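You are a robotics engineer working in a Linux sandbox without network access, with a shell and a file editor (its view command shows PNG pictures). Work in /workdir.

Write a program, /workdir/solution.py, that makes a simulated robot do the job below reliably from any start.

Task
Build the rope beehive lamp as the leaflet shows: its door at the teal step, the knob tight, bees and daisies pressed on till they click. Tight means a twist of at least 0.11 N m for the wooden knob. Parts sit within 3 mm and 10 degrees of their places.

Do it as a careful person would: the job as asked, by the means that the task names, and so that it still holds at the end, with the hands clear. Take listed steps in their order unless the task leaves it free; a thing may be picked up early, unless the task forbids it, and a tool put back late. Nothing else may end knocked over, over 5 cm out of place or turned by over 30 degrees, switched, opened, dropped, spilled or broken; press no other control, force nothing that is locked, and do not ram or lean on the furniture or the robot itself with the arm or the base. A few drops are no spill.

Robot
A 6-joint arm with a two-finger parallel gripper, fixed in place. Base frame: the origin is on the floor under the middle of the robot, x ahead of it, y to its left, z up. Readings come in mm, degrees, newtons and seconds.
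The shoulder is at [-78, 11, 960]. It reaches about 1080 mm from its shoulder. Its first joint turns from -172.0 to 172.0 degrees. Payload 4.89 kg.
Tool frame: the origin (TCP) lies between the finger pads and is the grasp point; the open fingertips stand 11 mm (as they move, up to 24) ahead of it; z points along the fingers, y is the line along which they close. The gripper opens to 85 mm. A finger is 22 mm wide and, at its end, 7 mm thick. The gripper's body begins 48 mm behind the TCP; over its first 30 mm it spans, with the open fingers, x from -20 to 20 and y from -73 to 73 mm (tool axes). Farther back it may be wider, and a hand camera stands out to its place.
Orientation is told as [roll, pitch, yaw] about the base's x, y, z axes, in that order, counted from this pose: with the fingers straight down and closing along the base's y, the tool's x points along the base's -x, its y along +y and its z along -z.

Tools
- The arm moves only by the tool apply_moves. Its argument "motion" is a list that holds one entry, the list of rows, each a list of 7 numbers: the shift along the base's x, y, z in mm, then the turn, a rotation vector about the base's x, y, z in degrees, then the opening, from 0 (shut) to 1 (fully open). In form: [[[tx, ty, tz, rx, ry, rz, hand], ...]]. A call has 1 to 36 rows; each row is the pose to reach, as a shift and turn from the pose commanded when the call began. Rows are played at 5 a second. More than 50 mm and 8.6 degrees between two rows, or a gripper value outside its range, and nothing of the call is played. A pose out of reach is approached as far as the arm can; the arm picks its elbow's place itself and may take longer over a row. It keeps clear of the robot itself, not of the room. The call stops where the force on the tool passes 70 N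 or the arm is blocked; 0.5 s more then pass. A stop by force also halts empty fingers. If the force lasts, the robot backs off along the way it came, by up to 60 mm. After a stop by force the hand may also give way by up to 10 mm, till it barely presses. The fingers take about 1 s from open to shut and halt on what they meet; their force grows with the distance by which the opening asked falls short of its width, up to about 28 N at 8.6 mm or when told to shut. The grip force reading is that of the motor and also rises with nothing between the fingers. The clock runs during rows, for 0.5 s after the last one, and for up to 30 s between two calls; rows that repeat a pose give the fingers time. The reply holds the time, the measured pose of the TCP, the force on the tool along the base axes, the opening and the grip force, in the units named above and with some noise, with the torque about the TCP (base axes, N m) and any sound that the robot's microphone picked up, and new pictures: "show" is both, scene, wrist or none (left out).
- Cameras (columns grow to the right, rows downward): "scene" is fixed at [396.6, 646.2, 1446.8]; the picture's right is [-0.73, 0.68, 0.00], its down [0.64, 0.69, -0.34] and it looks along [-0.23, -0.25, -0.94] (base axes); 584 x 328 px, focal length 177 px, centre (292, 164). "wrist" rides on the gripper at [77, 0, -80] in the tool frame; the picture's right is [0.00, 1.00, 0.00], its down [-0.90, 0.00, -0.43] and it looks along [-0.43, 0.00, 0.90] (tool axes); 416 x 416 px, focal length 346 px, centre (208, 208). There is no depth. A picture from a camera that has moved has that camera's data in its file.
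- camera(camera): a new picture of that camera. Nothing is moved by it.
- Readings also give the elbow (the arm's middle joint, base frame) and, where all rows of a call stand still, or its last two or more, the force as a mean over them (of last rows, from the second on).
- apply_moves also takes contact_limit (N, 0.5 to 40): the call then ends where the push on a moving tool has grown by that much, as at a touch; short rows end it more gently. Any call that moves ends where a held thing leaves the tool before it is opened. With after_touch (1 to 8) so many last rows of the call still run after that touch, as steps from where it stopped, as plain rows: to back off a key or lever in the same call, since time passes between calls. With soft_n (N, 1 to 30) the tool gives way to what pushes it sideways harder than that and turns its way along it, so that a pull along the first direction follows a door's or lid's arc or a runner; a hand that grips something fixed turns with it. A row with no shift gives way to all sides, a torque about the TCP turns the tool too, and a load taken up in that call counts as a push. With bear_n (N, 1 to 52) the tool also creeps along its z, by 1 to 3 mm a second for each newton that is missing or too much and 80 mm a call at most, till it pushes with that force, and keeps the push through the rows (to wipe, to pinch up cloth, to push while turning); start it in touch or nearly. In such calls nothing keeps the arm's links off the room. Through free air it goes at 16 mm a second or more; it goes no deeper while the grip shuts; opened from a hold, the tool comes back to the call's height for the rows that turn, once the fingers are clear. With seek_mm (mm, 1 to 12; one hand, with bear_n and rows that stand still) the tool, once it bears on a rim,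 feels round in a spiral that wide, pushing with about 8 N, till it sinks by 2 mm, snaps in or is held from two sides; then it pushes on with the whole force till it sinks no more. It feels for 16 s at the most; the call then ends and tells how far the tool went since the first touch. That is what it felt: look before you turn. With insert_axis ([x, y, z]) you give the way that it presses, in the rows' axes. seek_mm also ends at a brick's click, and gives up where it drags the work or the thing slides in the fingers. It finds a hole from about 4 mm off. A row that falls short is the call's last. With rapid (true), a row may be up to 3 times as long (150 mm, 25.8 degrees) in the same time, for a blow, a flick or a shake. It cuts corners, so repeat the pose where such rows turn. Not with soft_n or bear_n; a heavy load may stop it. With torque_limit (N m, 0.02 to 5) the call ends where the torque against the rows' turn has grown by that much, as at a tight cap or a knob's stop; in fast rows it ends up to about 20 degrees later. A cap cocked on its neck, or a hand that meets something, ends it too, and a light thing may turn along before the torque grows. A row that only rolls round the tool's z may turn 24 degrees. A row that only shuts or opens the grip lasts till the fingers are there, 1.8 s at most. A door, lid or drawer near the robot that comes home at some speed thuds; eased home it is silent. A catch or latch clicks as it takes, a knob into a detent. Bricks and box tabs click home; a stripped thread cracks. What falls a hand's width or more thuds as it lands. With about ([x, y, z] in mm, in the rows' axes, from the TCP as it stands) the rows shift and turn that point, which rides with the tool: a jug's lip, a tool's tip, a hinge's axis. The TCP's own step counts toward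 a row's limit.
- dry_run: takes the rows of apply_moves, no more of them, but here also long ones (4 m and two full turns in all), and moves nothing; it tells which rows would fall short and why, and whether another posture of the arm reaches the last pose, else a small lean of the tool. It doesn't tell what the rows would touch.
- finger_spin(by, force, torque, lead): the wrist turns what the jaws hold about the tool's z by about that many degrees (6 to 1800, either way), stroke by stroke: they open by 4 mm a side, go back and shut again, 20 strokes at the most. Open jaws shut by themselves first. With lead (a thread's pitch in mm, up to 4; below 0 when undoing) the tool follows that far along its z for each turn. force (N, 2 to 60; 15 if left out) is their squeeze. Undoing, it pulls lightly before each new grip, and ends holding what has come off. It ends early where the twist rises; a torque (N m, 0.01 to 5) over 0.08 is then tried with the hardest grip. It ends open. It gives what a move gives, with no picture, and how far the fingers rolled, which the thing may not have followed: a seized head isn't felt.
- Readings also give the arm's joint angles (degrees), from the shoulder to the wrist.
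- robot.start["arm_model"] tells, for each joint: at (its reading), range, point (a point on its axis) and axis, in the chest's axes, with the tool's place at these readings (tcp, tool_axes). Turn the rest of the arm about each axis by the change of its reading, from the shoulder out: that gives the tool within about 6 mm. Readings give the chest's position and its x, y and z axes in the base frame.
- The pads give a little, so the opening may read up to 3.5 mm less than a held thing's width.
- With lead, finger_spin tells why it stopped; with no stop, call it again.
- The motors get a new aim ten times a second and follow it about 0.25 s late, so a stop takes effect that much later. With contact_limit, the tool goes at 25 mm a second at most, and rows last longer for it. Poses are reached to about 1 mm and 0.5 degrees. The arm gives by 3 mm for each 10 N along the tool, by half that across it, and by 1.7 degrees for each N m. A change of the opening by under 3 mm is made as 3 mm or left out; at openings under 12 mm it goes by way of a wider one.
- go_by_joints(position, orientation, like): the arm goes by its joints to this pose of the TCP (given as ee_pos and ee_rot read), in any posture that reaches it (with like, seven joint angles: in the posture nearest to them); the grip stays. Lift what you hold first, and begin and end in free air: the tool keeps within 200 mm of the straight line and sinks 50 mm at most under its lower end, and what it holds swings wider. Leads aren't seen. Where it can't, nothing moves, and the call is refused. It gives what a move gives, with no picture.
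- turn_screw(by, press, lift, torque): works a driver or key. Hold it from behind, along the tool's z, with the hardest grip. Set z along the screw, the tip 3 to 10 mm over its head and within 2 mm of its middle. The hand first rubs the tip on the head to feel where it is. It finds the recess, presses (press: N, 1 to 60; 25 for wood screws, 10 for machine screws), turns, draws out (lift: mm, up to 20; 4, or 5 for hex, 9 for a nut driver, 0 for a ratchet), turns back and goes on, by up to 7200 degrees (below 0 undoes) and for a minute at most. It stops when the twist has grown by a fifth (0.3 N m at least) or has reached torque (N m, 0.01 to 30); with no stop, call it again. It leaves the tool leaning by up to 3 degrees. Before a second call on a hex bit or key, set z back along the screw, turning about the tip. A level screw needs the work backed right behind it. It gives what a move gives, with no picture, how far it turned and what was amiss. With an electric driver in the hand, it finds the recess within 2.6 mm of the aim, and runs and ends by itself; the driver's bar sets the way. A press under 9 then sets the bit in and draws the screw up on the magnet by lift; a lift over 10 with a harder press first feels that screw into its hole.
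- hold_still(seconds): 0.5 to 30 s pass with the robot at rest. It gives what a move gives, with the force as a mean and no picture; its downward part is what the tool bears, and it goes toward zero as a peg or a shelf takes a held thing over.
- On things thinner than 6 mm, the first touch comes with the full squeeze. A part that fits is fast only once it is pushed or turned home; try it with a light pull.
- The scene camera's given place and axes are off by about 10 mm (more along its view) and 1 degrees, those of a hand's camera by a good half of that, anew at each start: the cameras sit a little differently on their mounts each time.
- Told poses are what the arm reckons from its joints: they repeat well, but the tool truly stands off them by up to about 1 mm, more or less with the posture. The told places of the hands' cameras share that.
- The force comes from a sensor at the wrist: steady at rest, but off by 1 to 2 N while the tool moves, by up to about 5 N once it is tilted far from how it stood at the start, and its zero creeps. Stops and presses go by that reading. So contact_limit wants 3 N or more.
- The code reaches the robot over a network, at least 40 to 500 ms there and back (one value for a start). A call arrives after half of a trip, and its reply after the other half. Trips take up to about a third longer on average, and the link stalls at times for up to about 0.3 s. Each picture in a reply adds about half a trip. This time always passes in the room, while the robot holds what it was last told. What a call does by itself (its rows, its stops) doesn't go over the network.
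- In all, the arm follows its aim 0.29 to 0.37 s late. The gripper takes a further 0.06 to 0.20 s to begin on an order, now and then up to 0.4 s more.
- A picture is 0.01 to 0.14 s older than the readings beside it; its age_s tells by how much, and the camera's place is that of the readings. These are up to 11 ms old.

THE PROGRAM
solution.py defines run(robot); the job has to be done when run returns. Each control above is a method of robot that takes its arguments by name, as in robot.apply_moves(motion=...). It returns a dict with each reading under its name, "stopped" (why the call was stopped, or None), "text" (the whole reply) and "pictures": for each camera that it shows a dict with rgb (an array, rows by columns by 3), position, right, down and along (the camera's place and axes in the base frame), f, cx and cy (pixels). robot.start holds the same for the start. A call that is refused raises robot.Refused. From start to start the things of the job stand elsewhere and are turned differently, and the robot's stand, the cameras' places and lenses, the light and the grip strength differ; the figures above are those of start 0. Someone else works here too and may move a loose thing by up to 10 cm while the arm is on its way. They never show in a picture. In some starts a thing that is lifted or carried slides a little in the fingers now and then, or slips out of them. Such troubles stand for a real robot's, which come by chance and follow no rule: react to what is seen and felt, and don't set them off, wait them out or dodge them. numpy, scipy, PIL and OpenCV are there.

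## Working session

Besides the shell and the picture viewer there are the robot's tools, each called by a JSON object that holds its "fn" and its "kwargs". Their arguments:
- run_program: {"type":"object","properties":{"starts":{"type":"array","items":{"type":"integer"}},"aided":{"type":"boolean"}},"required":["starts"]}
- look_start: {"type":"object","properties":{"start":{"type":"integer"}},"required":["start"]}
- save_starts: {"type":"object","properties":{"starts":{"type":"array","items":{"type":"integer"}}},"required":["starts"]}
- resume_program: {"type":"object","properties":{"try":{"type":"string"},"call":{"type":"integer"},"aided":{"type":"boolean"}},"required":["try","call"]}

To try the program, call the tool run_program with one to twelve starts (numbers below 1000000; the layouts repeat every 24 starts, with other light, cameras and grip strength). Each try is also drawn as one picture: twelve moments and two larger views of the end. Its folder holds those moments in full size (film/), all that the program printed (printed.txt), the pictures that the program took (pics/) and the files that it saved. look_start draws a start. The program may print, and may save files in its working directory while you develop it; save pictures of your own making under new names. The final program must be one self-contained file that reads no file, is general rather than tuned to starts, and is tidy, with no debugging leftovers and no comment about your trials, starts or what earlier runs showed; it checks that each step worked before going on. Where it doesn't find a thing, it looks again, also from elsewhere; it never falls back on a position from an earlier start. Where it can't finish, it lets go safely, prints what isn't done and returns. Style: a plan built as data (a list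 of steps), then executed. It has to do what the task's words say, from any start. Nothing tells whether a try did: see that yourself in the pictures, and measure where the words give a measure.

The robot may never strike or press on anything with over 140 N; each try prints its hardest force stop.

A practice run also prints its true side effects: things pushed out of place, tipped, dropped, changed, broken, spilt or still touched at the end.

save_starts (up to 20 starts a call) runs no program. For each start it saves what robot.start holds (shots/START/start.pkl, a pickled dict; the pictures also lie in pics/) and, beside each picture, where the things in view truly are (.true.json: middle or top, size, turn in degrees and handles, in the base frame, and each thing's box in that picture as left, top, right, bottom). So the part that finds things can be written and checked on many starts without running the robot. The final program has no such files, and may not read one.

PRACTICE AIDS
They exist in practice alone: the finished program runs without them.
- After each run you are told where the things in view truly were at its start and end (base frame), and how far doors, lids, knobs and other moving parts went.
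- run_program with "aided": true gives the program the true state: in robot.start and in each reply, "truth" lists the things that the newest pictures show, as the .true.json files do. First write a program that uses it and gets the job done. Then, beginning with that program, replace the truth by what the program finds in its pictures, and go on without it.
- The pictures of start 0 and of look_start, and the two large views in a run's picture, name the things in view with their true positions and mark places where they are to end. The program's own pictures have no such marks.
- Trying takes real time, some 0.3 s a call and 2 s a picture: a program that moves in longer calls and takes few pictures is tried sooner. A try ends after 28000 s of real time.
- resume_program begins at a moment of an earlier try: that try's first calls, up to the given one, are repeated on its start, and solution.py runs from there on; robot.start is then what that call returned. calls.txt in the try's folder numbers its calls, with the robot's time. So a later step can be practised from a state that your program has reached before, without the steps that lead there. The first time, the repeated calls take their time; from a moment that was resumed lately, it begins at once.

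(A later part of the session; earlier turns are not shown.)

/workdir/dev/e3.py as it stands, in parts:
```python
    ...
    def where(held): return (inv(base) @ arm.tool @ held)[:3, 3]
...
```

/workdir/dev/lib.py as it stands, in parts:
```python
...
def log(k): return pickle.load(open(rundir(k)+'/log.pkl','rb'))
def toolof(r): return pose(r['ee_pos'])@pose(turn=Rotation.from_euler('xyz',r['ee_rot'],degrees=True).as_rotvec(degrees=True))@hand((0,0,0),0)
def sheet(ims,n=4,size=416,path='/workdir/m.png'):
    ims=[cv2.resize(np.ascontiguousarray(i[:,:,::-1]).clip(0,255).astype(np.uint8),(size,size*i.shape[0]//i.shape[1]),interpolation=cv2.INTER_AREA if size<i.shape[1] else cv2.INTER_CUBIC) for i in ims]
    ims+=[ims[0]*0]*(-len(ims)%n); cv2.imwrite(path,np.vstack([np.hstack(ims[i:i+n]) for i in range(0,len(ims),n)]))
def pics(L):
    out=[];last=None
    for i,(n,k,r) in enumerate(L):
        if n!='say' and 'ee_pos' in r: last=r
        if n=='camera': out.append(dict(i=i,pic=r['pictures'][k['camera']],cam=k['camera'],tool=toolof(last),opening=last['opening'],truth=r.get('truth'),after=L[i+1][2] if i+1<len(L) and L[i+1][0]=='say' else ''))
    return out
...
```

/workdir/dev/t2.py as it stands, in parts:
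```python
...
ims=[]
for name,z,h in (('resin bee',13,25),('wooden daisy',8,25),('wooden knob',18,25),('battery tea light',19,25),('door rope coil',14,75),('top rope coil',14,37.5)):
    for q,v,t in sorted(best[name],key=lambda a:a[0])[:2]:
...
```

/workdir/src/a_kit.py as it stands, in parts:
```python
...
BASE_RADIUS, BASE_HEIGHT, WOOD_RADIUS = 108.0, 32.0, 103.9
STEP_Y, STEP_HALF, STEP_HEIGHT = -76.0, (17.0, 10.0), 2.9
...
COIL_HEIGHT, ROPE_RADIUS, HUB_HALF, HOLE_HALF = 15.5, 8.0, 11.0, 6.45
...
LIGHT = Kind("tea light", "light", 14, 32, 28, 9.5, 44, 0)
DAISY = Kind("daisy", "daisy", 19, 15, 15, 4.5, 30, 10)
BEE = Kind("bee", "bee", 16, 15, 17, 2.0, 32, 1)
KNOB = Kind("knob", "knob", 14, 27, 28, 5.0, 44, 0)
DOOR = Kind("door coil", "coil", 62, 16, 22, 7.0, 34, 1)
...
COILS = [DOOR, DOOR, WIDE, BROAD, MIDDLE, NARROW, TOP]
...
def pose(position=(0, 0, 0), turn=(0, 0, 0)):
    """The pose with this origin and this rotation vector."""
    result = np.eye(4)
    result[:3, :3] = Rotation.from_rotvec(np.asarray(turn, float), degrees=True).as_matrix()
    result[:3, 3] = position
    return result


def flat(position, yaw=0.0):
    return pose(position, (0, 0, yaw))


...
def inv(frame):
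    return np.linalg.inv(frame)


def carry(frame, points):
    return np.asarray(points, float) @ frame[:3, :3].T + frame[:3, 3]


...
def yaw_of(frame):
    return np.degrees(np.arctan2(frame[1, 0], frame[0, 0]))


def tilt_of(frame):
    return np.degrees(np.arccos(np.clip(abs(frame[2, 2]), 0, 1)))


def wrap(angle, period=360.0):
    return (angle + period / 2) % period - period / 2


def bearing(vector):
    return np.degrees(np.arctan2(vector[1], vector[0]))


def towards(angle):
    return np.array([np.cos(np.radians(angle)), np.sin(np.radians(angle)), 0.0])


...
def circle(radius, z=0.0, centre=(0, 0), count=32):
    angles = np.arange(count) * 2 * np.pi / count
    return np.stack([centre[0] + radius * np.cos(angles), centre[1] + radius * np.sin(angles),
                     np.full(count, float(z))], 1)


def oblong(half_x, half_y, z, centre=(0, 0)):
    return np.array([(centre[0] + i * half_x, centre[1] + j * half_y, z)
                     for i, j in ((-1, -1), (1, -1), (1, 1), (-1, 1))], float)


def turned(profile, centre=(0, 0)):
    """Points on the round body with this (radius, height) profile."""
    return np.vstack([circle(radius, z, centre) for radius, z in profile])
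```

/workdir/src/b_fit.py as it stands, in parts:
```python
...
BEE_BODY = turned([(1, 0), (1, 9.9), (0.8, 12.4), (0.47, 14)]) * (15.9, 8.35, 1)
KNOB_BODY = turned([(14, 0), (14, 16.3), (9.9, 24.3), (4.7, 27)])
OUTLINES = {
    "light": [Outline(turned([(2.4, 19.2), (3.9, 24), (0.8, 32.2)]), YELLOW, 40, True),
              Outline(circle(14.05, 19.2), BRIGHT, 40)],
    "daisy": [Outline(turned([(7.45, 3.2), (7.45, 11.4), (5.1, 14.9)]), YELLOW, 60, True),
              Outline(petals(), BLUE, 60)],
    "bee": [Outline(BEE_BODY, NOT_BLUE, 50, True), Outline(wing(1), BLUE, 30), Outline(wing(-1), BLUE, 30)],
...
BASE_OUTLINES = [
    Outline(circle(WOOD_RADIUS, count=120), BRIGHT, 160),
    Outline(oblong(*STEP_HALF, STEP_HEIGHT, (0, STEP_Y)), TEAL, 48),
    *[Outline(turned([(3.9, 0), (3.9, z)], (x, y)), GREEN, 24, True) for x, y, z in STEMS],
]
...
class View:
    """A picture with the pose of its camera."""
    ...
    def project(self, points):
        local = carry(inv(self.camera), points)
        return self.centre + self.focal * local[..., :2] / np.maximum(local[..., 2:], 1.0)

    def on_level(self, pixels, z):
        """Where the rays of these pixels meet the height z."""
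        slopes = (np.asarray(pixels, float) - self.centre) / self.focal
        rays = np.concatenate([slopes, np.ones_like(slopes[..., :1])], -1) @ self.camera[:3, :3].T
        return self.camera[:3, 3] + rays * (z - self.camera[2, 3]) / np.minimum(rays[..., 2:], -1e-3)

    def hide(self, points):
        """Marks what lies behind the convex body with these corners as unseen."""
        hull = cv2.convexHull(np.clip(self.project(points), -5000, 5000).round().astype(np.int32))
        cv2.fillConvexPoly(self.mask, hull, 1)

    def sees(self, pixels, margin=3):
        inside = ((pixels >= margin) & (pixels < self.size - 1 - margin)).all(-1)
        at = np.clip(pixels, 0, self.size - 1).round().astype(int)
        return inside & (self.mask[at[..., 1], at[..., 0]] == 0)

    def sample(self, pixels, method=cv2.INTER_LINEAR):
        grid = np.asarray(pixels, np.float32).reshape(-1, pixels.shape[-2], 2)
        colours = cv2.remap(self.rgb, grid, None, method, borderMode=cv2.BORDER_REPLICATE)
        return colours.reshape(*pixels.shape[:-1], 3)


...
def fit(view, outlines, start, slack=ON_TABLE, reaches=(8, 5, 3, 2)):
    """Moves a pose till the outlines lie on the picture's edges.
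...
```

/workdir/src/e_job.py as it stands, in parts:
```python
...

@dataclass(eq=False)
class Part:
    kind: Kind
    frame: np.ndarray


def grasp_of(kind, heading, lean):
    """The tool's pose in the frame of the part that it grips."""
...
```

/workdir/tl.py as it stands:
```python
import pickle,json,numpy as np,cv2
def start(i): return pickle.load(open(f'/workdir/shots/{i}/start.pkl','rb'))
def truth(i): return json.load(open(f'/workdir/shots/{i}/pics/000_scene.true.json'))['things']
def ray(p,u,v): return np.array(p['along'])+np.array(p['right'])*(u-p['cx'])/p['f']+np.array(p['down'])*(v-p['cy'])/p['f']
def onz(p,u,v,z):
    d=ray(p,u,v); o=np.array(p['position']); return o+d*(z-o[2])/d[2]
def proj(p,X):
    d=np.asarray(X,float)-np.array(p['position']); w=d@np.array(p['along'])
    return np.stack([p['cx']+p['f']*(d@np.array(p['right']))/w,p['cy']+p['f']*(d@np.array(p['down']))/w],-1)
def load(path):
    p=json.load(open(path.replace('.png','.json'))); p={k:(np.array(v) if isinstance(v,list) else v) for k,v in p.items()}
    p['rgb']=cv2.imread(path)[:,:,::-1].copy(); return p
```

View /workdir/m.png

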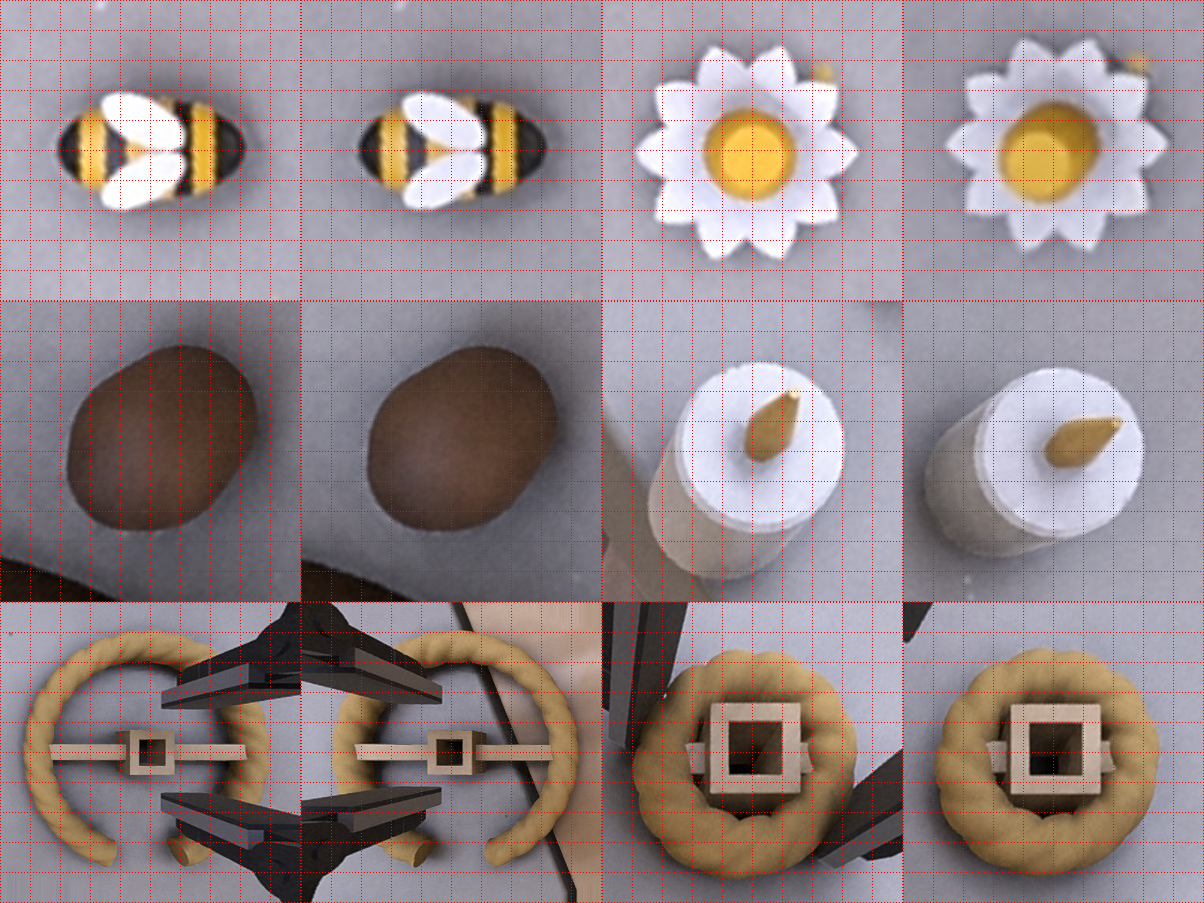

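```bash
cd /workdir && cat > src/c_find.py <<'E'
# ---------------------------------------------------------------- finding things

# Colours as multiples of the table's grey.
TABLE, SHADE, WHITE, BLACK = (1.0, 1.0, 1.0), (0.85, 0.85, 0.85), (1.35, 1.35, 1.35), (0.4, 0.38, 0.36)
GOLD, AMBER, WALNUT = (1.35, 1.1, 0.5), (0.9, 0.73, 0.48), (0.56, 0.42, 0.32)
ROPE, BEECH, SLICE, SKY = (1.06, 0.89, 0.58), (1.08, 0.98, 0.8), (1.35, 1.22, 0.92), (0.9, 1.15, 1.25)


@dataclass(eq=False)
class Part:
    kind: Kind
    frame: np.ndarray
    likeness: float = 0.0


class Pattern:
    """Points on and round a thing, each with the colour that it shows."""

    def __init__(self, *patches):
        self.points = np.vstack([points for points, _ in patches]).astype(np.float32)
        self.colours = np.vstack([np.tile(colour, (len(points), 1)) for points, colour in patches]).astype(np.float32)

    def likeness(self, view, places, yaw):
        """How well the picture shows the thing at each of these places: 1 at best, 0 for a blank."""
        pixels = view.project(places[:, None] + carry(flat((0, 0, 0), yaw), self.points))
        seen = view.sees(pixels, 1)[..., None].astype(np.float32)
        count = np.maximum(seen.sum(1, keepdims=True), 1)
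        contrasts = []
        for colours in (view.sample(pixels), self.colours):
            relative = colours * count / np.maximum((colours * seen).sum(1, keepdims=True), 1e-3) - 1
            contrasts.append((relative - 0.6 * relative.mean(-1, keepdims=True)) * seen)
        shown, expected = contrasts
        scores = 2 * (shown * expected).sum((1, 2)) / ((shown ** 2 + expected ** 2).sum((1, 2)) + 1e-6)
        return np.where(seen.mean((1, 2)) > 0.8, scores, 0)

    def best(self, view, places, yaws):
        """The best likeness at each place, and the yaw that gives it."""
        scores = np.array([self.likeness(view, places, yaw) for yaw in yaws])
        return scores.max(0), np.asarray(yaws)[scores.argmax(0)]


def mirrored(points):
    return np.vstack([points, np.multiply(points, (1, -1, 1))])


def rope_patches(kind, count):
    """A coil's ring, with the table beside it."""
    ring = circle(kind.radius - ROPE_RADIUS, 12, count=count)
    door = (kind is DOOR) & (abs(ring[:, 0]) < 16) & (ring[:, 1] < 0)
    patches = [(ring[~door], ROPE), (ring[door], TABLE), (circle(kind.radius + 7, 6, count=count), TABLE),
               (circle(2.5, 14, count=4), BLACK)]
    if kind.radius > 45:
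        inner = circle(kind.radius - 2 * ROPE_RADIUS - 6, 6, count=count)
        patches.append((inner[abs(inner[:, 1]) > 10], SHADE))
    return patches


def hub_patches(kind):
    """A coil's hub and spokes."""
    spoke = np.array([(x, 0, 15) for x in np.linspace(13, kind.radius - 2 * ROPE_RADIUS, kind.radius // 7)])
    spokes = np.vstack([spoke, spoke * (-1, 1, 1)])
    rim = np.vstack([oblong(8.8, 8.8, COIL_HEIGHT), circle(8.8, COIL_HEIGHT, count=4)])
    return [(rim, BEECH), (spokes, BEECH), (oblong(4, 4, 14), BLACK)]


PATTERNS = {
    LIGHT: Pattern((circle(10.5, 19.5, count=16), WHITE), (circle(1.2, 24, count=4), AMBER),
                   (circle(20, 19.5, count=16), TABLE)),
    DAISY: Pattern((circle(3.5, 13, count=8), GOLD), (circle(13, 3, count=10), WHITE),
                   (circle(23, 3, count=16), TABLE)),
    KNOB: Pattern((circle(4, 18, count=6), WALNUT), (circle(10, 14, count=12), WALNUT),
                  (circle(24, 12, count=16), SHADE)),
    BEE: Pattern((mirrored([(3.5, 2.8, 15), (1, 4, 15), (-2, 5.3, 15), (-5, 6.5, 15)]), WHITE),
                 (mirrored([(-9.7, 1, 13), (-9.7, 3.5, 12), (9.2, 1, 13), (9.2, 4, 12)]), GOLD),
                 (mirrored([(-14, 1, 11), (13.5, 1, 11), (13, 3, 10), (6.2, 6, 12)]), BLACK),
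                 (circle(1, 8, count=12) * (22, 15, 1), TABLE)),
    **{kind: Pattern(*rope_patches(kind, 32), *hub_patches(kind)) for kind in COILS},
}
ANY_COIL = Pattern((circle(3, 14, count=6), BLACK), (circle(9.3, COIL_HEIGHT, count=12), BEECH))
BASE_PATTERN = Pattern(
    (np.vstack([oblong(x, 4, STEP_HEIGHT, (0, STEP_Y)) for x in (3, 7, 11)]), SKY),
    (circle(96, count=32), SLICE), (oblong(27, 4, 0, (0, STEP_Y)), SLICE),
    (circle(72, count=24)[circle(72, count=24)[:, 1] > -60], SLICE), (circle(122, count=32), SHADE))


def grid(middle, half, pitch):
    """Places on a level square round a point."""
    steps = np.arange(-half, half + pitch / 2, pitch)
    return middle + np.stack(np.meshgrid(steps, steps, [0.0]), -1).reshape(-1, 3)


def peaks(places, scores, least, apart, count):
    """The indices of the best scores whose places lie apart from each other."""
    scores, chosen = scores.copy(), []
    while len(chosen) < count and len(scores) and scores.max() > least:
        chosen.append(scores.argmax())
        scores[np.linalg.norm(places - places[chosen[-1]], axis=1) < apart] = -1
    return chosen


def identify(view, kind, place):
    """The part of this kind that fits best at about this place."""
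    yaws = np.arange(0, 360 / kind.symmetry, 3 if kind is DAISY else 10) if kind.symmetry else [0.0]
    places = grid(place, 4.5, 1.5)
    scores, yaws = PATTERNS[kind].best(view, places, yaws)
    return Part(kind, flat(places[scores.argmax()], yaws[scores.argmax()]), scores.max())


def find_parts(view, level):
    """The parts that this view shows standing at this height."""
    places = grid(np.r_[view.camera[:2, 3], level], 1.15 * (view.camera[2, 3] - level), 3.0)
    places = places[view.sees(view.project(places), 8)]
    searches = [(ANY_COIL, [0], set(COILS)), (PATTERNS[BEE], range(0, 360, 45), [BEE])]
    searches += [(PATTERNS[kind], [0], [kind]) for kind in (LIGHT, DAISY, KNOB)]
    found = []
    for pattern, yaws, kinds in searches:
        scores = np.concatenate([pattern.best(view, chunk, yaws)[0] for chunk in np.array_split(places, 8)])
        for index in peaks(places, scores, 0.45, 15, 10):
            found.append(max((identify(view, kind, places[index]) for kind in kinds), key=lambda part: part.likeness))
    return found


def find_base(view, levels):
    """Looks for the base by its teal step, with its top at one of these heights. Gives its likeness and pose."""
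    teal = cv2.GaussianBlur((view.rgb[..., 2] - view.rgb[..., 0]) / (view.rgb.sum(-1) + 60), (0, 0), 1)
    spots = np.max([teal - cv2.GaussianBlur(teal, (0, 0), 4)] + [
        cv2.GaussianBlur(teal, (0, 0), size) - cv2.GaussianBlur(teal, (0, 0), 3 * size) for size in (3, 8)], 0)
    rows, columns = np.nonzero((spots == cv2.dilate(spots, np.ones((5, 5)))) & (view.mask == 0))
    pixels = np.c_[columns, rows].astype(float)
    pixels = pixels[peaks(pixels, spots[rows, columns], 0.005, 6, 60)]
    steps = np.vstack([view.on_level(pixels, level) for level in levels if level < view.camera[2, 3] - 100])
    best = (0.0, None)
    for yaw in range(0, 360, 6):
        places = steps - STEP_Y * towards(yaw + 90)
        scores = BASE_PATTERN.likeness(view, places, yaw)
        if scores.max() > best[0]:
            best = (scores.max(), flat(places[scores.argmax()], yaw))
    return best
E
python3 - <<'E'
import re
s=open('/workdir/src/e_job.py').read()
s=s.replace('''@dataclass(eq=False)
class Part:
    kind: Kind
    frame: np.ndarray


''','')
open('/workdir/src/e_job.py','w').write(s)
E
cat > dev/t3.py <<'E'
import sys,time; sys.path.insert(0,'/workdir/dev'); sys.path.insert(0,'/workdir')
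from lib import *
import tl
for i in range(24):
    s=tl.start(i); b=[t for t in tl.truth(i) if 'base' in t['name']][0]
    v=View(s['pictures']['scene']); t0=time.time()
    sc,fr=find_base(v,np.arange(400,1200,15))
    T=flat((*b['centre'][:2],772),b['yaw'])
    f2,sh=fit(v,BASE_OUTLINES[:2],fr,(30,30,30,.01,.01,10),(4,3,2))
    d=inv(T)@fr; d2=inv(T)@f2
    tool=toolof(s); rel=inv(T)@tool
    print(i,'%.2f'%sc,d[:3,3].round(),'%.0f'%yaw_of(d),'| %.2f'%sh,d2[:3,3].round(),'%.0f'%yaw_of(d2),'%.1fs'%(time.time()-t0),'tool',rel[:3,3].round(),'tilt %.0f'%tilt_of(tool), 'ahead-yaw %.0f'%wrap(bearing(T[:3,3]-[60,0,0])-90-b['yaw']))
E
python3 dev/t3.py
```

```text
0 0.96 [  4. -18. -12.] 3 | 1.00 [  4. -20. -10.] -0 3.6s tool [-179. -483.  264.] tilt 0 ahead-yaw 17
1 0.58 [  569. -1311.   423.] -39 | 0.34 [  569. -1314.   421.] -37 3.7s tool [ 103. -198.  232.] tilt 0 ahead-yaw 19
2 0.68 [-15.  -4. -12.] -0 | 0.97 [-12.  -4. -13.] -2 3.7s tool [-145. -206.  256.] tilt 0 ahead-yaw 23
3 0.67 [-98.   3. -57.] 6 | 0.96 [  1. -22.   2.] -1 3.5s tool [-124. -393.  310.] tilt 0 ahead-yaw 21
4 0.73 [ 16.  18. -27.] 6 | 0.95 [13. -4. -8.] 0 3.8s tool [ 413. -200.  302.] tilt 0 ahead-yaw 23
5 0.86 [-11.  12.   3.] 4 | 0.98 [-8.  8. 14.] 1 3.8s tool [   9. -392.  231.] tilt 0 ahead-yaw 28
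6 0.69 [  3.  16. -12.] -0 | 0.96 [ 4. -6.  4.] -0 3.6s tool [ -28. -209.  226.] tilt 0 ahead-yaw 25
7 0.68 [ 6. 41.  3.] 6 | 0.95 [ 4. 24. 14.] 1 3.0s tool [   9. -188.  307.] tilt 0 ahead-yaw 21
8 0.70 [  5.  14. -12.] -12 | 0.96 [15.  9.  3.] -2 3.2s tool [-245. -515.  265.] tilt 0 ahead-yaw 25
9 0.93 [ -2.  -6. -27.] 3 | 0.99 [ 0. -6.  2.] 1 3.5s tool [ -40. -319.  290.] tilt 0 ahead-yaw 16
10 0.72 [ 16.  29. -27.] -0 | 0.96 [ 14.  12. -14.] 0 3.7s tool [  82. -305.  288.] tilt 0 ahead-yaw 28
11 0.91 [ 6. 10.  3.] -9 | 1.00 [ 2. 10.  0.] -0 3.6s tool [  17. -165.  283.] tilt 0 ahead-yaw 21
12 0.65 [ -9.  15. -27.] -9 | 0.94 [-12.   7. -22.] -3 3.7s tool [ 260. -132.  285.] tilt 0 ahead-yaw 16
13 0.60 [-85.  43. -12.] 9 | 0.88 [-32.  -9.  13.] 1 3.8s tool [ -17. -352.  308.] tilt 0 ahead-yaw 18
14 0.94 [ 13.  -2. -12.] -3 | 1.00 [13. -3. -6.] -0 3.7s tool [  24. -313.  270.] tilt 0 ahead-yaw 20
15 0.70 [-0.  2.  3.] 6 | 0.96 [ 3.  8. -7.] -1 3.0s tool [ 386. -130.  234.] tilt 0 ahead-yaw 25
16 0.81 [-7. 21. 18.] -2 | 0.97 [-16.   9.   1.] -2 3.2s tool [-332.  113.  283.] tilt 0 ahead-yaw -154
17 0.86 [12.  5. 18.] -9 | 0.98 [11.  5. 16.] -0 3.2s tool [ 288. -210.  266.] tilt 0 ahead-yaw 24
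18 0.69 [ -7.   9. -42.] -7 | 0.95 [  5.  -4. -24.] -2 3.7s tool [ -93. -187.  277.] tilt 0 ahead-yaw 19
19 0.67 [3. 1. 3.] -0 | 0.96 [-9.  3. -8.] -2 3.5s tool [-116. -461.  247.] tilt 0 ahead-yaw 21
20 0.95 [ 2.  3. 18.] 3 | 0.98 [ 0.  2. 21.] -0 3.6s tool [ 299. -282.  248.] tilt 0 ahead-yaw 24
21 0.77 [-6.  2.  3.] -0 | 0.97 [-2. -2.  5.] 0 3.3s tool [ 233. -103.  286.] tilt 0 ahead-yaw 23
22 0.92 [ 15.  13. -12.] 3 | 0.99 [15.  6.  1.] 0 3.7s tool [ 492. -158.  250.] tilt 0 ahead-yaw 24
23 0.64 [-83.  16. -27.] 6 | 0.96 [-10.   6.  12.] 1 3.3s tool [  53. -273.  297.] tilt 0 ahead-yaw 30
```

```bash
cd /workdir && python3 - <<'E'
s=open('/workdir/src/c_find.py').read()
a=s.index("def find_base")
s=s[:a]+'''def find_base(view, levels):
    """Looks for the base by its teal step, with its top near one of these heights. Gives its pose or None."""
    teal = (view.rgb[..., 2] - view.rgb[..., 0]) / (view.rgb.sum(-1) + 60)
    spots = np.max([cv2.GaussianBlur(teal, (0, 0), size) - cv2.GaussianBlur(teal, (0, 0), 3 * size)
                    for size in (1.2, 3, 8)], 0)
    rows, columns = np.nonzero((spots == cv2.dilate(spots, np.ones((5, 5)))) & (view.mask == 0))
    pixels = np.c_[columns, rows].astype(float)
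    pixels = pixels[peaks(pixels, spots[rows, columns], 0.0, 6, 40)]
    steps = np.vstack([view.on_level(pixels, level) for level in levels])
    yaws = np.arange(0, 360, 8)
    places = np.vstack([steps - STEP_Y * towards(yaw + 90) for yaw in yaws])
    scores = np.concatenate([BASE_PATTERN.likeness(view, chunk, yaw)
                             for chunk, yaw in zip(np.split(places, len(yaws)), yaws)])
    slack = (30, 30, 30 if len(levels) > 1 else 0.01, 0.01, 0.01, 10)
    best, merit = None, 1.3
    for index in peaks(places, scores, 0.4, 30, 12):
        size = view.focal * BASE_RADIUS / np.linalg.norm(places[index] - view.camera[:3, 3])
        reaches = [reach for reach in (20, 12, 8, 5, 3, 2) if reach < max(4, size / 6)]
        base, share = fit(view, BASE_OUTLINES[:2], flat(places[index], yaws[index // len(steps)]), slack, reaches)
        likeness = BASE_PATTERN.likeness(view, base[None, :3, 3], yaw_of(base))[0]
        if share + likeness > merit:
            best, merit = flat(base[:3, 3], yaw_of(base)), share + likeness
    return best, merit
'''
open('/workdir/src/c_find.py','w').write(s)
E
cat > dev/t3.py <<'E'
import sys,time; sys.path.insert(0,'/workdir/dev'); sys.path.insert(0,'/workdir')
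from lib import *
import tl
for i in range(24):
    s=tl.start(i); b=[t for t in tl.truth(i) if 'base' in t['name']][0]
    T=flat((*b['centre'][:2],772),b['yaw']); o=[]
    for cam in ('scene','wrist'):
        v=View(s['pictures'][cam]) if cam=='scene' else View(s['pictures'][cam],np.eye(4),toolof(s),85); t0=time.time()
        fr,m=find_base(v,np.arange(400,v.camera[2,3]-150,20))
        if fr is None: o.append('none'); continue
        d=inv(T)@fr
        o+=['%.2f'%m,d[:3,3].round(),'%.0f'%yaw_of(d),'%.1fs'%(time.time()-t0)]
    print(i,*o)
E
python3 dev/t3.py
cat > dev/t4.py <<'E'
import sys,time; sys.path.insert(0,'/workdir/dev'); sys.path.insert(0,'/workdir')
from lib import *
KINDS = {'battery tea light': LIGHT, 'wooden daisy': DAISY, 'resin bee': BEE, 'wooden knob': KNOB, **{k.name.replace(' ', ' rope '): k for k in COILS}}
P=pics(log('009'))
M=pose([4,2.4,6.4],[.42,.29,.28])
for p in P[5:14]:
    v=View(p['pic'],M,p['tool'],p['opening']); t0=time.time()
    F=find_parts(v,740.7); dt=time.time()-t0
    o=[];fp=[]
    for f in F:
        m=[t for t in p['truth'] if KINDS.get(t['name']) is f.kind and np.hypot(*(t['centre'][:2]-f.frame[:2,3]))<8]
        if m: o.append('%s %.2f d%.0f y%.0f'%(f.kind.name.split()[0],f.likeness,np.hypot(*(m[0]['centre'][:2]-f.frame[:2,3])),wrap(m[0]['yaw']-yaw_of(f.frame),360/f.kind.symmetry) if f.kind.symmetry else 0))
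        else: fp.append((round(float(f.likeness),2),f.kind.name.split()[0]))
    print('%.1fs'%dt,o,'FP',sorted(fp)[::-1][:5])
E
python3 dev/t4.py
```

```text
0 1.95 [  4. -20. -10.] -0 1.8s none
1 1.41 [  3.   7. -13.] -2 1.8s none
2 1.67 [-15.  -4. -16.] -2 1.7s none
3 1.64 [  3. -22.   3.] -1 1.4s 1.72 [11. -5. -3.] -0 1.1s
4 1.71 [13. -5. -8.] 0 1.2s none
5 1.83 [-8.  8. 15.] 1 1.4s none
6 1.70 [ 4. -6.  4.] -0 1.2s 1.75 [ 1. -1.  2.] -0 0.9s
7 1.63 [ 5. 25. 14.] 0 1.2s 1.84 [  5.  -4. -10.] 0 1.1s
8 1.64 [17.  8.  5.] -1 1.5s none
9 1.96 [ 0. -6.  2.] 1 1.5s none
10 1.69 [ 14.  12. -15.] 0 1.4s 1.69 [-2. -6.  8.] 0 1.1s
11 1.96 [ 2. 10.  0.] -0 1.4s 1.85 [-1.  1.  7.] -0 1.2s
12 1.55 [-16.  12. -26.] -1 1.7s none
13 1.39 [-38.  -1.   8.] 2 1.3s none
14 1.96 [13. -3. -6.] -0 1.6s none
15 1.73 [ 3.  8. -7.] -1 1.4s none
16 1.70 [-16.   9.   2.] -2 1.7s none
17 1.92 [10.  5. 16.] -0 1.4s none
18 1.64 [  4.  -3. -25.] -2 1.7s 1.88 [8. 1. 1.] -0 1.2s
19 1.65 [-9.  3. -8.] -2 1.6s none
20 1.93 [ 0.  2. 21.] -0 1.6s none
21 1.73 [-2. -2.  6.] 0 1.5s none
22 1.92 [15.  6.  1.] 0 1.6s none
23 1.58 [-13.   6.  10.] 0 1.7s 1.72 [ -0.   6. -11.] -1 1.2s
3.6s ['door 0.80 d3 y3', 'bee 0.96 d2 y-1', 'tea 0.90 d4 y0'] FP [(0.68, 'knob'), (0.67, 'knob'), (0.64, 'daisy'), (0.63, 'daisy'), (0.63, 'daisy')]
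3.6s ['door 0.80 d5 y3', 'broad 0.71 d3 y0', 'narrow 0.89 d1 y-5', 'bee 0.97 d2 y4', 'bee 0.96 d1 y-3', 'bee 0.97 d2 y-1', 'tea 0.91 d1 y0', 'daisy 0.99 d2 y-8', 'knob 0.93 d3 y0'] FP [(0.85, 'knob'), (0.72, 'tea'), (0.67, 'tea'), (0.66, 'knob'), (0.64, 'daisy')]
3.8s ['top 0.93 d1 y-4', 'bee 0.96 d2 y-3', 'bee 0.96 d1 y4', 'bee 0.96 d2 y-1', 'tea 0.92 d3 y0', 'daisy 0.99 d2 y10', 'daisy 0.99 d1 y12', 'knob 0.92 d4 y0'] FP [(0.85, 'knob'), (0.74, 'knob'), (0.73, 'tea'), (0.7, 'tea'), (0.68, 'tea')]
3.4s ['door 0.84 d1 y-6', 'top 0.94 d1 y6', 'middle 0.75 d3 y-1', 'bee 0.96 d2 y-3', 'tea 0.86 d2 y0', 'daisy 0.99 d3 y3'] FP [(0.83, 'knob'), (0.71, 'tea'), (0.69, 'tea'), (0.67, 'knob'), (0.64, 'tea')]
3.1s ['door 0.80 d2 y4', 'tea 0.94 d3 y0'] FP [(0.72, 'knob'), (0.69, 'knob'), (0.68, 'knob'), (0.66, 'knob'), (0.64, 'knob')]
3.0s ['door 0.91 d3 y4', 'tea 0.78 d2 y0'] FP [(0.65, 'knob'), (0.64, 'knob'), (0.62, 'tea'), (0.62, 'knob'), (0.62, 'daisy')]
3.1s ['door 0.91 d1 y4', 'top 0.95 d2 y-4', 'middle 0.91 d2 y-1', 'wide 0.88 d2 y5', 'tea 0.87 d1 y0'] FP [(0.81, 'knob'), (0.67, 'knob'), (0.66, 'tea'), (0.65, 'tea'), (0.62, 'tea')]
3.7s ['narrow 0.95 d3 y5', 'broad 0.81 d2 y0', 'tea 0.91 d1 y0', 'knob 0.94 d1 y0'] FP [(0.84, 'knob'), (0.83, 'knob'), (0.72, 'tea'), (0.7, 'knob'), (0.69, 'tea')]
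3.5s ['broad 0.82 d2 y0', 'tea 0.90 d1 y0'] FP [(0.64, 'tea'), (0.63, 'top'), (0.6, 'knob'), (0.56, 'daisy'), (0.56, 'daisy')]
```

```bash
cd /workdir && python3 - <<'E'
s=open('/workdir/src/c_find.py').read()
a=s.index("def rope_patches"); b=s.index("PATTERNS = {")
s=s[:a]+'''def coil_pattern(kind):
    """A coil's ring, hub and spokes, with the table beside them."""
    middle = kind.radius - ROPE_RADIUS
    ring = np.vstack([circle(middle + side, ROPE_RADIUS, count=32) for side in (-5, 5)])
    door = (kind is DOOR) & (abs(ring[:, 0]) < 14) & (ring[:, 1] < 0)
    inside = circle(middle - 12, ROPE_RADIUS, count=32)
    inside = inside[(abs(inside[:, 1]) > 9) & (middle > 30)]
    spoke = np.array([(x, 0, 15) for x in np.linspace(13, middle - ROPE_RADIUS, kind.radius // 7)])
    rim = np.vstack([oblong(8.8, 8.8, COIL_HEIGHT), circle(8.8, COIL_HEIGHT, count=4)])
    return Pattern((ring[~door], ROPE), (np.vstack([ring[door]] * 3), TABLE), (inside, SHADE),
                   (circle(middle + 12, ROPE_RADIUS, count=32), TABLE), (oblong(3.5, 3.5, 14), BLACK),
                   (np.vstack([rim, spoke, spoke * (-1, 1, 1)]), BEECH))


'''+s[b:]
s=s.replace("**{kind: Pattern(*rope_patches(kind, 32), *hub_patches(kind)) for kind in COILS},","**{kind: coil_pattern(kind) for kind in COILS},")
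a=s.index("def identify"); b=s.index("def find_base")
s=s[:a]+'''def identify(view, kinds, place):
    """The part of one of these kinds that stands at about this place, or None."""
    family = kinds[0].family
    places = grid(place, 4, 2)
    yaws = np.arange(0, 360, 12) if kinds[0].symmetry else [0.0]
    scores, yaws, kind = max(((*PATTERNS[kind].best(view, places, yaws), kind) for kind in kinds),
                             key=lambda result: result[0].max())
    if scores.max() < 0.6:
        return None
    guess = flat(places[scores.argmax()], yaws[scores.argmax()])
    starts = [guess @ flat((0, 0, 0), turn) for turn in ((0, 12, 24) if kind is DAISY else (0,))]
    frame, share = max((fit(view, OUTLINES[family], start, reaches=(4, 3, 2)) for start in starts),
                       key=lambda result: result[1])
    frame = flat(frame[:3, 3], yaw_of(frame) if kind.symmetry else 0)
    ranks = sorted(((PATTERNS[kind].likeness(view, frame[None, :3, 3], yaw_of(frame) + turn)[0], kind.name, turn, kind) for kind in kinds for turn in (0, 180)), key=lambda r: -r[0])
    likeness, _, turn, kind = ranks[0]
    part = Part(kind, frame @ flat((0, 0, 0), turn), likeness)
    part.share = share; part.next = max([r[0] for r in ranks if r[3] is not kind] + [0])
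    return part


def find_parts(view, level):
    """The parts that this view shows standing at this height."""
    height = view.camera[2, 3] - level
    places = grid(np.r_[view.camera[:2, 3], level], 1.15 * height, 3.0)
    pixels = view.project(places + (0, 0, 10))
    window = np.ones((int(32 * view.focal / height),) * 2)
    busy = cv2.morphologyEx(cv2.blur(view.rgb[..., 2], (3, 3)), cv2.MORPH_GRADIENT, window)
    columns, rows = np.clip(pixels, 0, view.size - 1).astype(int).T
    places = places[view.sees(pixels, 8) & (busy[rows, columns] > 0.3 * view.rgb[rows, columns, 2])]
    searches = [(ANY_COIL, [0], COILS[1:]), (PATTERNS[BEE], range(0, 180, 45), [BEE])]
    searches += [(PATTERNS[kind], [0], [kind]) for kind in (LIGHT, DAISY, KNOB)]
    found = []
    for pattern, yaws, kinds in searches if len(places) else ():
        scores = pattern.best(view, places, yaws)[0]
        found += [identify(view, kinds, places[index]) for index in peaks(places, scores, 0.5, 15, 10)]
    return [part for part in found if part]


'''+s[b:]
open('/workdir/src/c_find.py','w').write(s)
s=open('/workdir/src/b_fit.py').read()
s=s.replace("KNOB_BODY = turned([(14, 0), (14, 16.3)","KNOB_BODY = turned([(11, 0), (14, 4), (14, 16.3)")
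open('/workdir/src/b_fit.py','w').write(s)
E
cat > dev/t4.py <<'E'
import sys,time; sys.path.insert(0,'/workdir/dev'); sys.path.insert(0,'/workdir')
from lib import *
KINDS = {'battery tea light': LIGHT, 'wooden daisy': DAISY, 'resin bee': BEE, 'wooden knob': KNOB, **{k.name.replace(' ', ' rope '): k for k in COILS}}
P=pics(log('009'))
M=pose([4,2.4,6.4],[.42,.29,.28])
for p in P[5:14]:
    v=View(p['pic'],M,p['tool'],p['opening']); t0=time.time()
    v.hide(carry(flat((434.6,716.3,740.7)),turned([(108,0),(108,32)])))
    F=find_parts(v,740.7); dt=time.time()-t0
    o=[];fp=[]
    for f in F:
        m=[t for t in p['truth'] if KINDS.get(t['name']) is f.kind and np.hypot(*(t['centre'][:2]-f.frame[:2,3]))<8]
        if m: o.append('%s %.2f/%.2f/%.2f d%.0f y%.0f'%(f.kind.name.split()[0],f.likeness,f.share,f.next,np.hypot(*(m[0]['centre'][:2]-f.frame[:2,3])),wrap(m[0]['yaw']-yaw_of(f.frame),360/f.kind.symmetry) if f.kind.symmetry else 0))
        else: fp.append('%.2f/%.2f %s'%(f.likeness,f.share,f.kind.name.split()[0]))
    print('%.1fs'%dt,o,'FP',sorted(fp)[::-1][:5])
E
python3 dev/t4.py
```

```text
2.0s ['door 0.71/0.93/0.44 d1 y-0', 'bee 0.96/0.81/0.00 d2 y1', 'tea 0.89/0.94/0.00 d3 y0'] FP ['0.66/0.17 knob', '0.59/0.38 daisy', '0.56/0.17 knob', '0.47/0.22 daisy', '0.46/0.21 tea']
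2.1s ['door 0.71/0.99/0.41 d2 y-0', 'bee 0.96/0.87/0.00 d2 y1', 'bee 0.97/0.86/0.00 d2 y1', 'bee 0.97/0.80/0.00 d1 y0', 'tea 0.91/0.82/0.00 d2 y0', 'daisy 0.99/0.98/0.00 d1 y-0', 'knob 0.90/1.00/0.00 d1 y0'] FP ['0.72/0.12 tea', '0.62/0.39 knob', '0.60/0.46 knob', '0.47/0.21 daisy', '0.46/0.25 tea']
1.9s ['top 0.75/1.00/0.29 d2 y0', 'bee 0.97/0.85/0.00 d1 y1', 'bee 0.96/0.79/0.00 d1 y0', 'bee 0.96/0.86/0.00 d2 y-1', 'tea 0.90/0.97/0.00 d2 y0', 'daisy 0.99/0.98/0.00 d1 y0', 'daisy 0.99/0.93/0.00 d1 y0', 'knob 0.89/1.00/0.00 d1 y0', 'knob 0.87/0.35/0.00 d6 y0'] FP ['0.68/0.16 tea', '0.64/0.44 knob', '0.64/0.14 tea', '0.63/0.54 knob', '0.62/0.20 tea']
1.9s ['door 0.72/0.94/0.45 d1 y-0', 'top 0.78/1.00/0.28 d2 y0', 'bee 0.96/0.76/0.00 d1 y0', 'tea 0.85/0.89/0.00 d2 y0', 'daisy 0.99/0.97/0.00 d2 y0'] FP ['0.69/0.16 tea', '0.64/0.49 knob', '0.64/0.39 knob', '0.60/0.42 daisy', '0.60/0.34 knob']
1.4s ['tea 0.93/0.94/0.00 d2 y0'] FP ['0.69/0.50 knob', '0.68/0.50 knob', '0.61/0.46 knob', '0.61/0.38 knob', '0.56/0.32 knob']
1.7s ['door 0.80/0.95/0.51 d1 y-0', 'tea 0.75/0.78/0.00 d1 y0'] FP ['0.60/0.48 knob', '0.58/0.36 daisy', '0.58/0.30 daisy', '0.58/0.20 tea', '0.56/0.44 knob']
1.9s ['door 0.84/0.95/0.53 d0 y-0', 'top 0.87/1.00/0.25 d0 y0', 'middle 0.77/1.00/0.28 d1 y0', 'wide 0.74/0.94/0.55 d2 y1', 'tea 0.85/0.96/0.00 d1 y0'] FP ['0.66/0.26 tea', '0.63/0.26 tea', '0.59/0.32 daisy', '0.00/0.56 knob']
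2.0s ['narrow 0.81/0.95/0.25 d1 y0', 'broad 0.72/0.98/0.45 d2 y-0', 'tea 0.86/0.91/0.00 d1 y0', 'knob 0.93/1.00/0.00 d1 y0'] FP ['0.69/0.46 knob', '0.67/0.38 knob', '0.60/0.28 tea']
1.9s ['broad 0.73/0.97/0.46 d2 y-0', 'tea 0.89/0.96/0.00 d2 y0'] FP ['0.54/0.28 tea']
```

```bash
cd /workdir && python3 - <<'E'
s=open('/workdir/src/c_find.py').read()
a=s.index("def identify"); b=s.index("def find_base")
s=s[:a]+'''def identify(view, kinds, place):
    """The part of one of these kinds that stands at about this place, or None."""
    family = kinds[0].family
    yaws = {"coil": (0, 30, 60), "daisy": (0, 12, 24)}.get(family, (0,))
    if family == "bee":
        yaws = PATTERNS[BEE].best(view, place[None], np.arange(0, 360, 15))[1]
    frame, share = max((fit(view, OUTLINES[family], flat(place, yaw), reaches=(5, 3, 2)) for yaw in yaws),
                       key=lambda result: result[1])
    yaws = yaw_of(frame) + np.arange(0, 360, 90 if family == "coil" else 360) if kinds[0].symmetry else [0.0]
    guesses = []
    for kind in kinds:
        (likeness,), (yaw,) = PATTERNS[kind].best(view, frame[None, :3, 3], yaws)
        guesses.append(Part(kind, flat(frame[:3, 3], yaw), likeness + share))
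        guesses[-1].share = share
    best = max(guesses, key=lambda part: part.merit)
    best.next = max([g.merit - share for g in guesses if g is not best] + [0])
    return best if min(share, best.merit - share) > 0.45 else None


def find_parts(view, level):
    """The parts that this view shows standing at this height."""
    height = view.camera[2, 3] - level
    places = grid(np.r_[view.camera[:2, 3], level], 1.15 * height, 3.0)
    pixels = view.project(places + (0, 0, 10))
    window = np.ones((int(32 * view.focal / height),) * 2)
    busy = cv2.morphologyEx(cv2.blur(view.rgb[..., 2], (3, 3)), cv2.MORPH_GRADIENT, window)
    columns, rows = np.clip(pixels, 0, view.size - 1).astype(int).T
    places = places[view.sees(pixels, 8) & (busy[rows, columns] > 0.3 * view.rgb[rows, columns, 2])]
    searches = [(ANY_COIL, [0], COILS[1:]), (PATTERNS[BEE], range(0, 360, 60), [BEE])]
    searches += [(PATTERNS[kind], [0], [kind]) for kind in (LIGHT, DAISY, KNOB)]
    found = []
    for pattern, yaws, kinds in searches if len(places) else ():
        scores = pattern.best(view, places, yaws)[0]
        found += [identify(view, kinds, places[index]) for index in peaks(places, scores, 0.6, 15, 10)]
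    return [part for part in found if part]


'''+s[b:]
s=s.replace("    likeness: float = 0.0","    merit: float = 0.0")
s=s.replace("(circle(middle + 12, ROPE_RADIUS, count=32), TABLE)","(circle(middle + 13, ROPE_RADIUS, count=32), SHADE)").replace("circle(middle - 12, ROPE_RADIUS","circle(middle - 13, ROPE_RADIUS").replace("(np.vstack([ring[door]] * 3), TABLE)","(np.vstack([ring[door]] * 3), SHADE)")
s=s.replace("ROPE, BEECH, SLICE, SKY = (1.06, 0.89, 0.58), (1.08, 0.98, 0.8)","ROPE, BEECH, SLICE, SKY = (1.0, 0.85, 0.58), (1.08, 0.98, 0.8)")
open('/workdir/src/c_find.py','w').write(s)
E
sed -i 's/f.likeness/f.merit-f.share/g' dev/t4.py; python3 dev/t4.py
```

```text
1.0s ['door 0.73/0.94/0.52 d1 y0', 'bee 0.96/0.81/0.00 d2 y1', 'tea 0.89/0.96/0.00 d3 y0'] FP []
1.1s ['door 0.74/1.00/0.50 d2 y-0', 'broad 0.63/0.95/0.45 d3 y0', 'narrow 0.57/0.93/0.22 d2 y1', 'bee 0.97/0.80/0.00 d1 y0', 'bee 0.96/0.87/0.00 d2 y1', 'bee 0.97/0.87/0.00 d2 y1', 'tea 0.91/0.85/0.00 d2 y0', 'daisy 0.99/0.98/0.00 d1 y-0', 'knob 0.90/1.00/0.00 d1 y0'] FP ['0.59/0.51 knob']
1.0s ['top 0.79/1.00/0.25 d2 y0', 'bee 0.96/0.85/0.00 d1 y1', 'bee 0.96/0.85/0.00 d2 y-1', 'bee 0.96/0.79/0.00 d1 y0', 'tea 0.90/0.95/0.00 d2 y0', 'daisy 0.99/0.99/0.00 d1 y0', 'daisy 0.99/0.93/0.00 d1 y0', 'knob 0.89/1.00/0.00 d1 y0'] FP ['0.61/0.54 knob']
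1.0s ['door 0.73/0.95/0.55 d1 y0', 'top 0.80/1.00/0.23 d2 y0', 'middle 0.60/0.99/0.28 d2 y1', 'bee 0.96/0.76/0.00 d1 y1', 'tea 0.85/0.88/0.00 d2 y0', 'daisy 0.99/0.98/0.00 d2 y0'] FP ['0.60/0.62 knob']
0.7s ['tea 0.93/0.96/0.00 d2 y0'] FP ['0.68/0.50 knob']
0.8s ['door 0.81/0.97/0.60 d1 y0', 'tea 0.75/0.80/0.00 d1 y0'] FP ['0.60/0.50 knob']
1.1s ['door 0.86/0.97/0.64 d0 y0', 'top 0.84/1.00/0.20 d0 y0', 'middle 0.79/1.00/0.27 d1 y0', 'wide 0.77/0.94/0.57 d2 y0', 'tea 0.85/0.99/0.00 d1 y0'] FP []
1.1s ['narrow 0.77/0.98/0.20 d1 y1', 'broad 0.75/0.98/0.47 d2 y0', 'tea 0.86/0.95/0.00 d1 y0', 'knob 0.93/1.00/0.00 d1 y0'] FP []
1.0s ['broad 0.77/0.97/0.48 d2 y-0', 'tea 0.89/0.96/0.00 d2 y0'] FP []
```

```bash
cd /workdir && cat > dev/t5.py <<'E'
import sys,time,json; sys.path.insert(0,'/workdir/dev'); sys.path.insert(0,'/workdir')
from lib import *
import tl
KINDS = {'battery tea light': LIGHT, 'wooden daisy': DAISY, 'resin bee': BEE, 'wooden knob': KNOB, **{k.name.replace(' ', ' rope '): k for k in COILS}}
for i in range(24):
    s=tl.start(i); T=tl.truth(i); b=[t for t in T if 'base' in t['name']][0]
    v=View(s['pictures']['wrist'],np.eye(4),toolof(s),85)
    v.hide(carry(flat((*b['centre'][:2],740.7)),turned([(108,0),(108,32)])))
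    F=find_parts(v,740.7); o=[];fp=[]; hit=[]
    for f in F:
        m=[t for t in T if KINDS.get(t['name']) is f.kind and np.hypot(*(t['centre'][:2]-f.frame[:2,3]))<20]
        if m:
            hit.append(m[0]); y=wrap(m[0]['yaw']-yaw_of(f.frame),360/f.kind.symmetry) if f.kind.symmetry else 0
            o.append('%s %.2f/%.2f'%(f.kind.name.split()[0],f.merit-f.share,f.share)+(' m%.2f'%(f.merit-f.share-f.next) if f.next else '')+(' YAW%.0f'%y if abs(y)>4 else ''))
        elif f.merit>1.25: fp.append('%.2f/%.2f %s'%(f.merit-f.share,f.share,f.kind.name.split()[0]))
    miss=[t['name'] for t in T if t['name'] in KINDS and t not in hit and v.sees(v.project(np.array(t['centre'])+circle(KINDS[t['name']].radius+8))).all()]
    if o or fp or miss: print(i,', '.join(o),'FP' if fp else '',*fp,'MISS' if miss else '',*miss)
E
python3 dev/t5.py
```

```text
0 daisy 0.85/0.87  MISS resin bee
1 narrow 0.65/0.95 m0.44, broad 0.70/0.95 m0.29, bee 0.97/0.75, bee 0.96/0.85, tea 0.89/0.93, daisy 0.99/0.95, knob 0.94/1.00, knob 0.94/1.00  
2 top 0.77/0.97 m0.53, middle 0.66/0.97 m0.32, tea 0.87/0.90, daisy 0.98/0.92  MISS resin bee
3 top 0.74/0.97 m0.49, door 0.54/0.88 m0.14, tea 0.90/0.99, tea 0.88/0.93, daisy 0.98/0.93  MISS middle rope coil
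4 broad 0.66/0.97 m0.18, narrow 0.57/0.93 m0.36, daisy 0.99/0.64, knob 0.94/1.00 FP 0.73/0.97 wide MISS door rope coil
5 bee 0.84/0.89, bee 0.91/0.89, bee 0.80/0.59 YAW179, daisy 0.90/0.99  
6 top 0.73/1.00 m0.48, bee 0.96/0.84, bee 0.95/0.88, tea 0.88/0.88, tea 0.87/0.94, daisy 0.99/1.00, daisy 0.99/1.00  
7 top 0.82/1.00 m0.60, middle 0.63/1.00 m0.38, narrow 0.60/0.97 m0.39, bee 0.96/0.90, bee 0.96/0.81, bee 0.96/0.85, tea 0.89/0.93, tea 0.87/0.95, daisy 0.99/0.94, knob 0.95/1.00  
8 door 0.68/0.93 m0.18, bee 0.83/0.84, tea 0.92/0.96, daisy 0.84/0.93  MISS top rope coil
9 top 0.78/1.00 m0.56, bee 0.91/0.88, bee 0.88/0.85, bee 0.83/0.50 YAW-178, tea 0.91/0.97, tea 0.89/1.00, daisy 0.98/0.98, knob 0.90/1.00, knob 0.90/1.00, knob 0.90/1.00  MISS narrow rope coil wooden daisy
10 top 0.71/1.00 m0.46, narrow 0.46/0.95 m0.24, bee 0.94/0.80, bee 0.94/0.89, bee 0.95/0.83, tea 0.87/0.96, daisy 0.98/1.00, daisy 0.92/0.98, knob 0.86/0.90  
11 narrow 0.61/0.97 m0.38, bee 0.96/0.84, bee 0.82/0.45 YAW-179, bee 0.97/0.76, daisy 0.98/0.97, daisy 0.98/0.99, knob 0.93/1.00  MISS broad rope coil
12 narrow 0.64/0.97 m0.42, door 0.56/0.99 m0.16, bee 0.96/0.80, daisy 0.98/0.97, knob 0.95/0.91, knob 0.95/1.00  
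13 bee 0.78/0.55 YAW-176, bee 0.93/0.81, bee 0.94/0.79, tea 0.90/0.96, daisy 0.98/0.99, daisy 0.89/0.93, knob 0.91/1.00, knob 0.91/1.00  MISS door rope coil narrow rope coil
14 door 0.71/0.95 m0.23, bee 0.94/0.85, bee 0.86/0.86, bee 0.93/0.87, tea 0.88/0.95, daisy 0.97/0.97, knob 0.92/1.00, knob 0.92/1.00  MISS narrow rope coil
15 door 0.81/0.98 m0.26, broad 0.72/0.97 m0.21, bee 0.97/0.83, tea 0.88/0.95, knob 0.94/1.00  
16 door 0.88/0.97 m0.19, narrow 0.69/0.94 m0.49, broad 0.62/0.95 m0.29, tea 0.87/0.94, daisy 0.98/0.93, knob 0.92/1.00  
17 door 0.81/0.97 m0.21, broad 0.66/0.95 m0.23, bee 0.95/0.80, bee 0.95/0.93, knob 0.94/1.00  
18 top 0.87/1.00 m0.65, middle 0.64/0.97 m0.41, bee 0.95/0.85, tea 0.89/0.72, tea 0.88/0.75, daisy 0.99/0.77, knob 0.93/1.00  
19 top 0.71/1.00 m0.45, bee 0.71/0.74, tea 0.80/0.95, daisy 0.89/0.93  MISS battery tea light
20 door 0.78/0.97 m0.15, bee 0.97/0.82, bee 0.81/0.46 YAW179  
21 door 0.88/0.98 m0.24, broad 0.78/0.97 m0.36, narrow 0.68/0.97 m0.48, bee 0.96/0.88, knob 0.94/1.00  
23 top 0.78/0.98 m0.55, narrow 0.52/0.97 m0.37, bee 0.94/0.84, bee 0.95/0.84, bee 0.93/0.85, tea 0.90/0.84, daisy 0.98/0.95, daisy 0.93/0.90, knob 0.93/1.00  
```

```bash
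cd /workdir && cat > dev/t6.py <<'E'
import sys,time,json; sys.path.insert(0,'/workdir/dev'); sys.path.insert(0,'/workdir')
from lib import *
import tl
for i in range(0,24,2):
    s=tl.start(i); v=View(s['pictures']['wrist']); m=inv(toolof(s))@v.told
    print(i,m[:3,3],m[:3,2],m[:3,0],v.focal,v.size,s['chest position'])
E
python3 dev/t6.py
cat > dev/t7.py <<'E'
import sys,time,json; sys.path.insert(0,'/workdir/dev'); sys.path.insert(0,'/workdir')
from lib import *
L=log('009'); P=pics(L)
sheet([p['pic']['rgb'] for p in P if 'held' in p['after']],n=4,size=340)
E
python3 dev/t7.py
```

```text
0 [ 76.5   0.3 -80.3] [-0.43  0.    0.9 ] [ 0.  1. -0.] 346.2 [416 416] [-0.1, -0.1, 959.9]
2 [ 76.9  -0.2 -80.5] [-0.43 -0.    0.9 ] [0. 1. 0.] 346.2 [416 416] [-0.1, 0.1, 960.0]
4 [ 72.8    0.03 -71.4 ] [-0.43 -0.    0.9 ] [-0.  1.  0.] 346.2 [416 416] [0.1, -0.1, 960.1]
6 [ 76.88   0.33 -80.33] [-0.43 -0.    0.9 ] [-0.  1.  0.] 346.2 [416 416] [-0.0, 0.0, 960.0]
8 [ 76.6  -0.2 -80. ] [-0.43 -0.    0.9 ] [-0.  1.  0.] 346.2 [416 416] [0.1, 0.0, 960.1]
10 [ 77.1  -0.7 -80.4] [-0.43 -0.    0.9 ] [0. 1. 0.] 346.2 [416 416] [-0.0, -0.1, 960.0]
12 [ 76.64  -0.63 -80.57] [-0.43  0.    0.9 ] [ 0.  1. -0.] 346.2 [416 416] [0.1, 0.0, 960.1]
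14 [ 77.3  -0.4 -80.3] [-0.43 -0.    0.9 ] [-0.  1.  0.] 346.2 [416 416] [0.0, -0.1, 960.0]
16 [ 76.44  -0.4  -80.07] [-0.43  0.    0.9 ] [ 0.  1. -0.] 346.2 [416 416] [-0.1, -0.1, 960.1]
18 [ 76.4  -0.2 -80.6] [-0.43  0.    0.9 ] [-0.  1. -0.] 346.2 [416 416] [-0.1, 0.1, 960.0]
20 [ 76.4   0.  -80.5] [-0.43  0.    0.9 ] [-0.  1. -0.] 346.2 [416 416] [0.1, -0.1, 960.0]
22 [ 77.4  -0.1 -80.4] [-0.43  0.    0.9 ] [ 0.  1. -0.] 346.2 [416 416] [-0.2, -0.0, 960.2]
```

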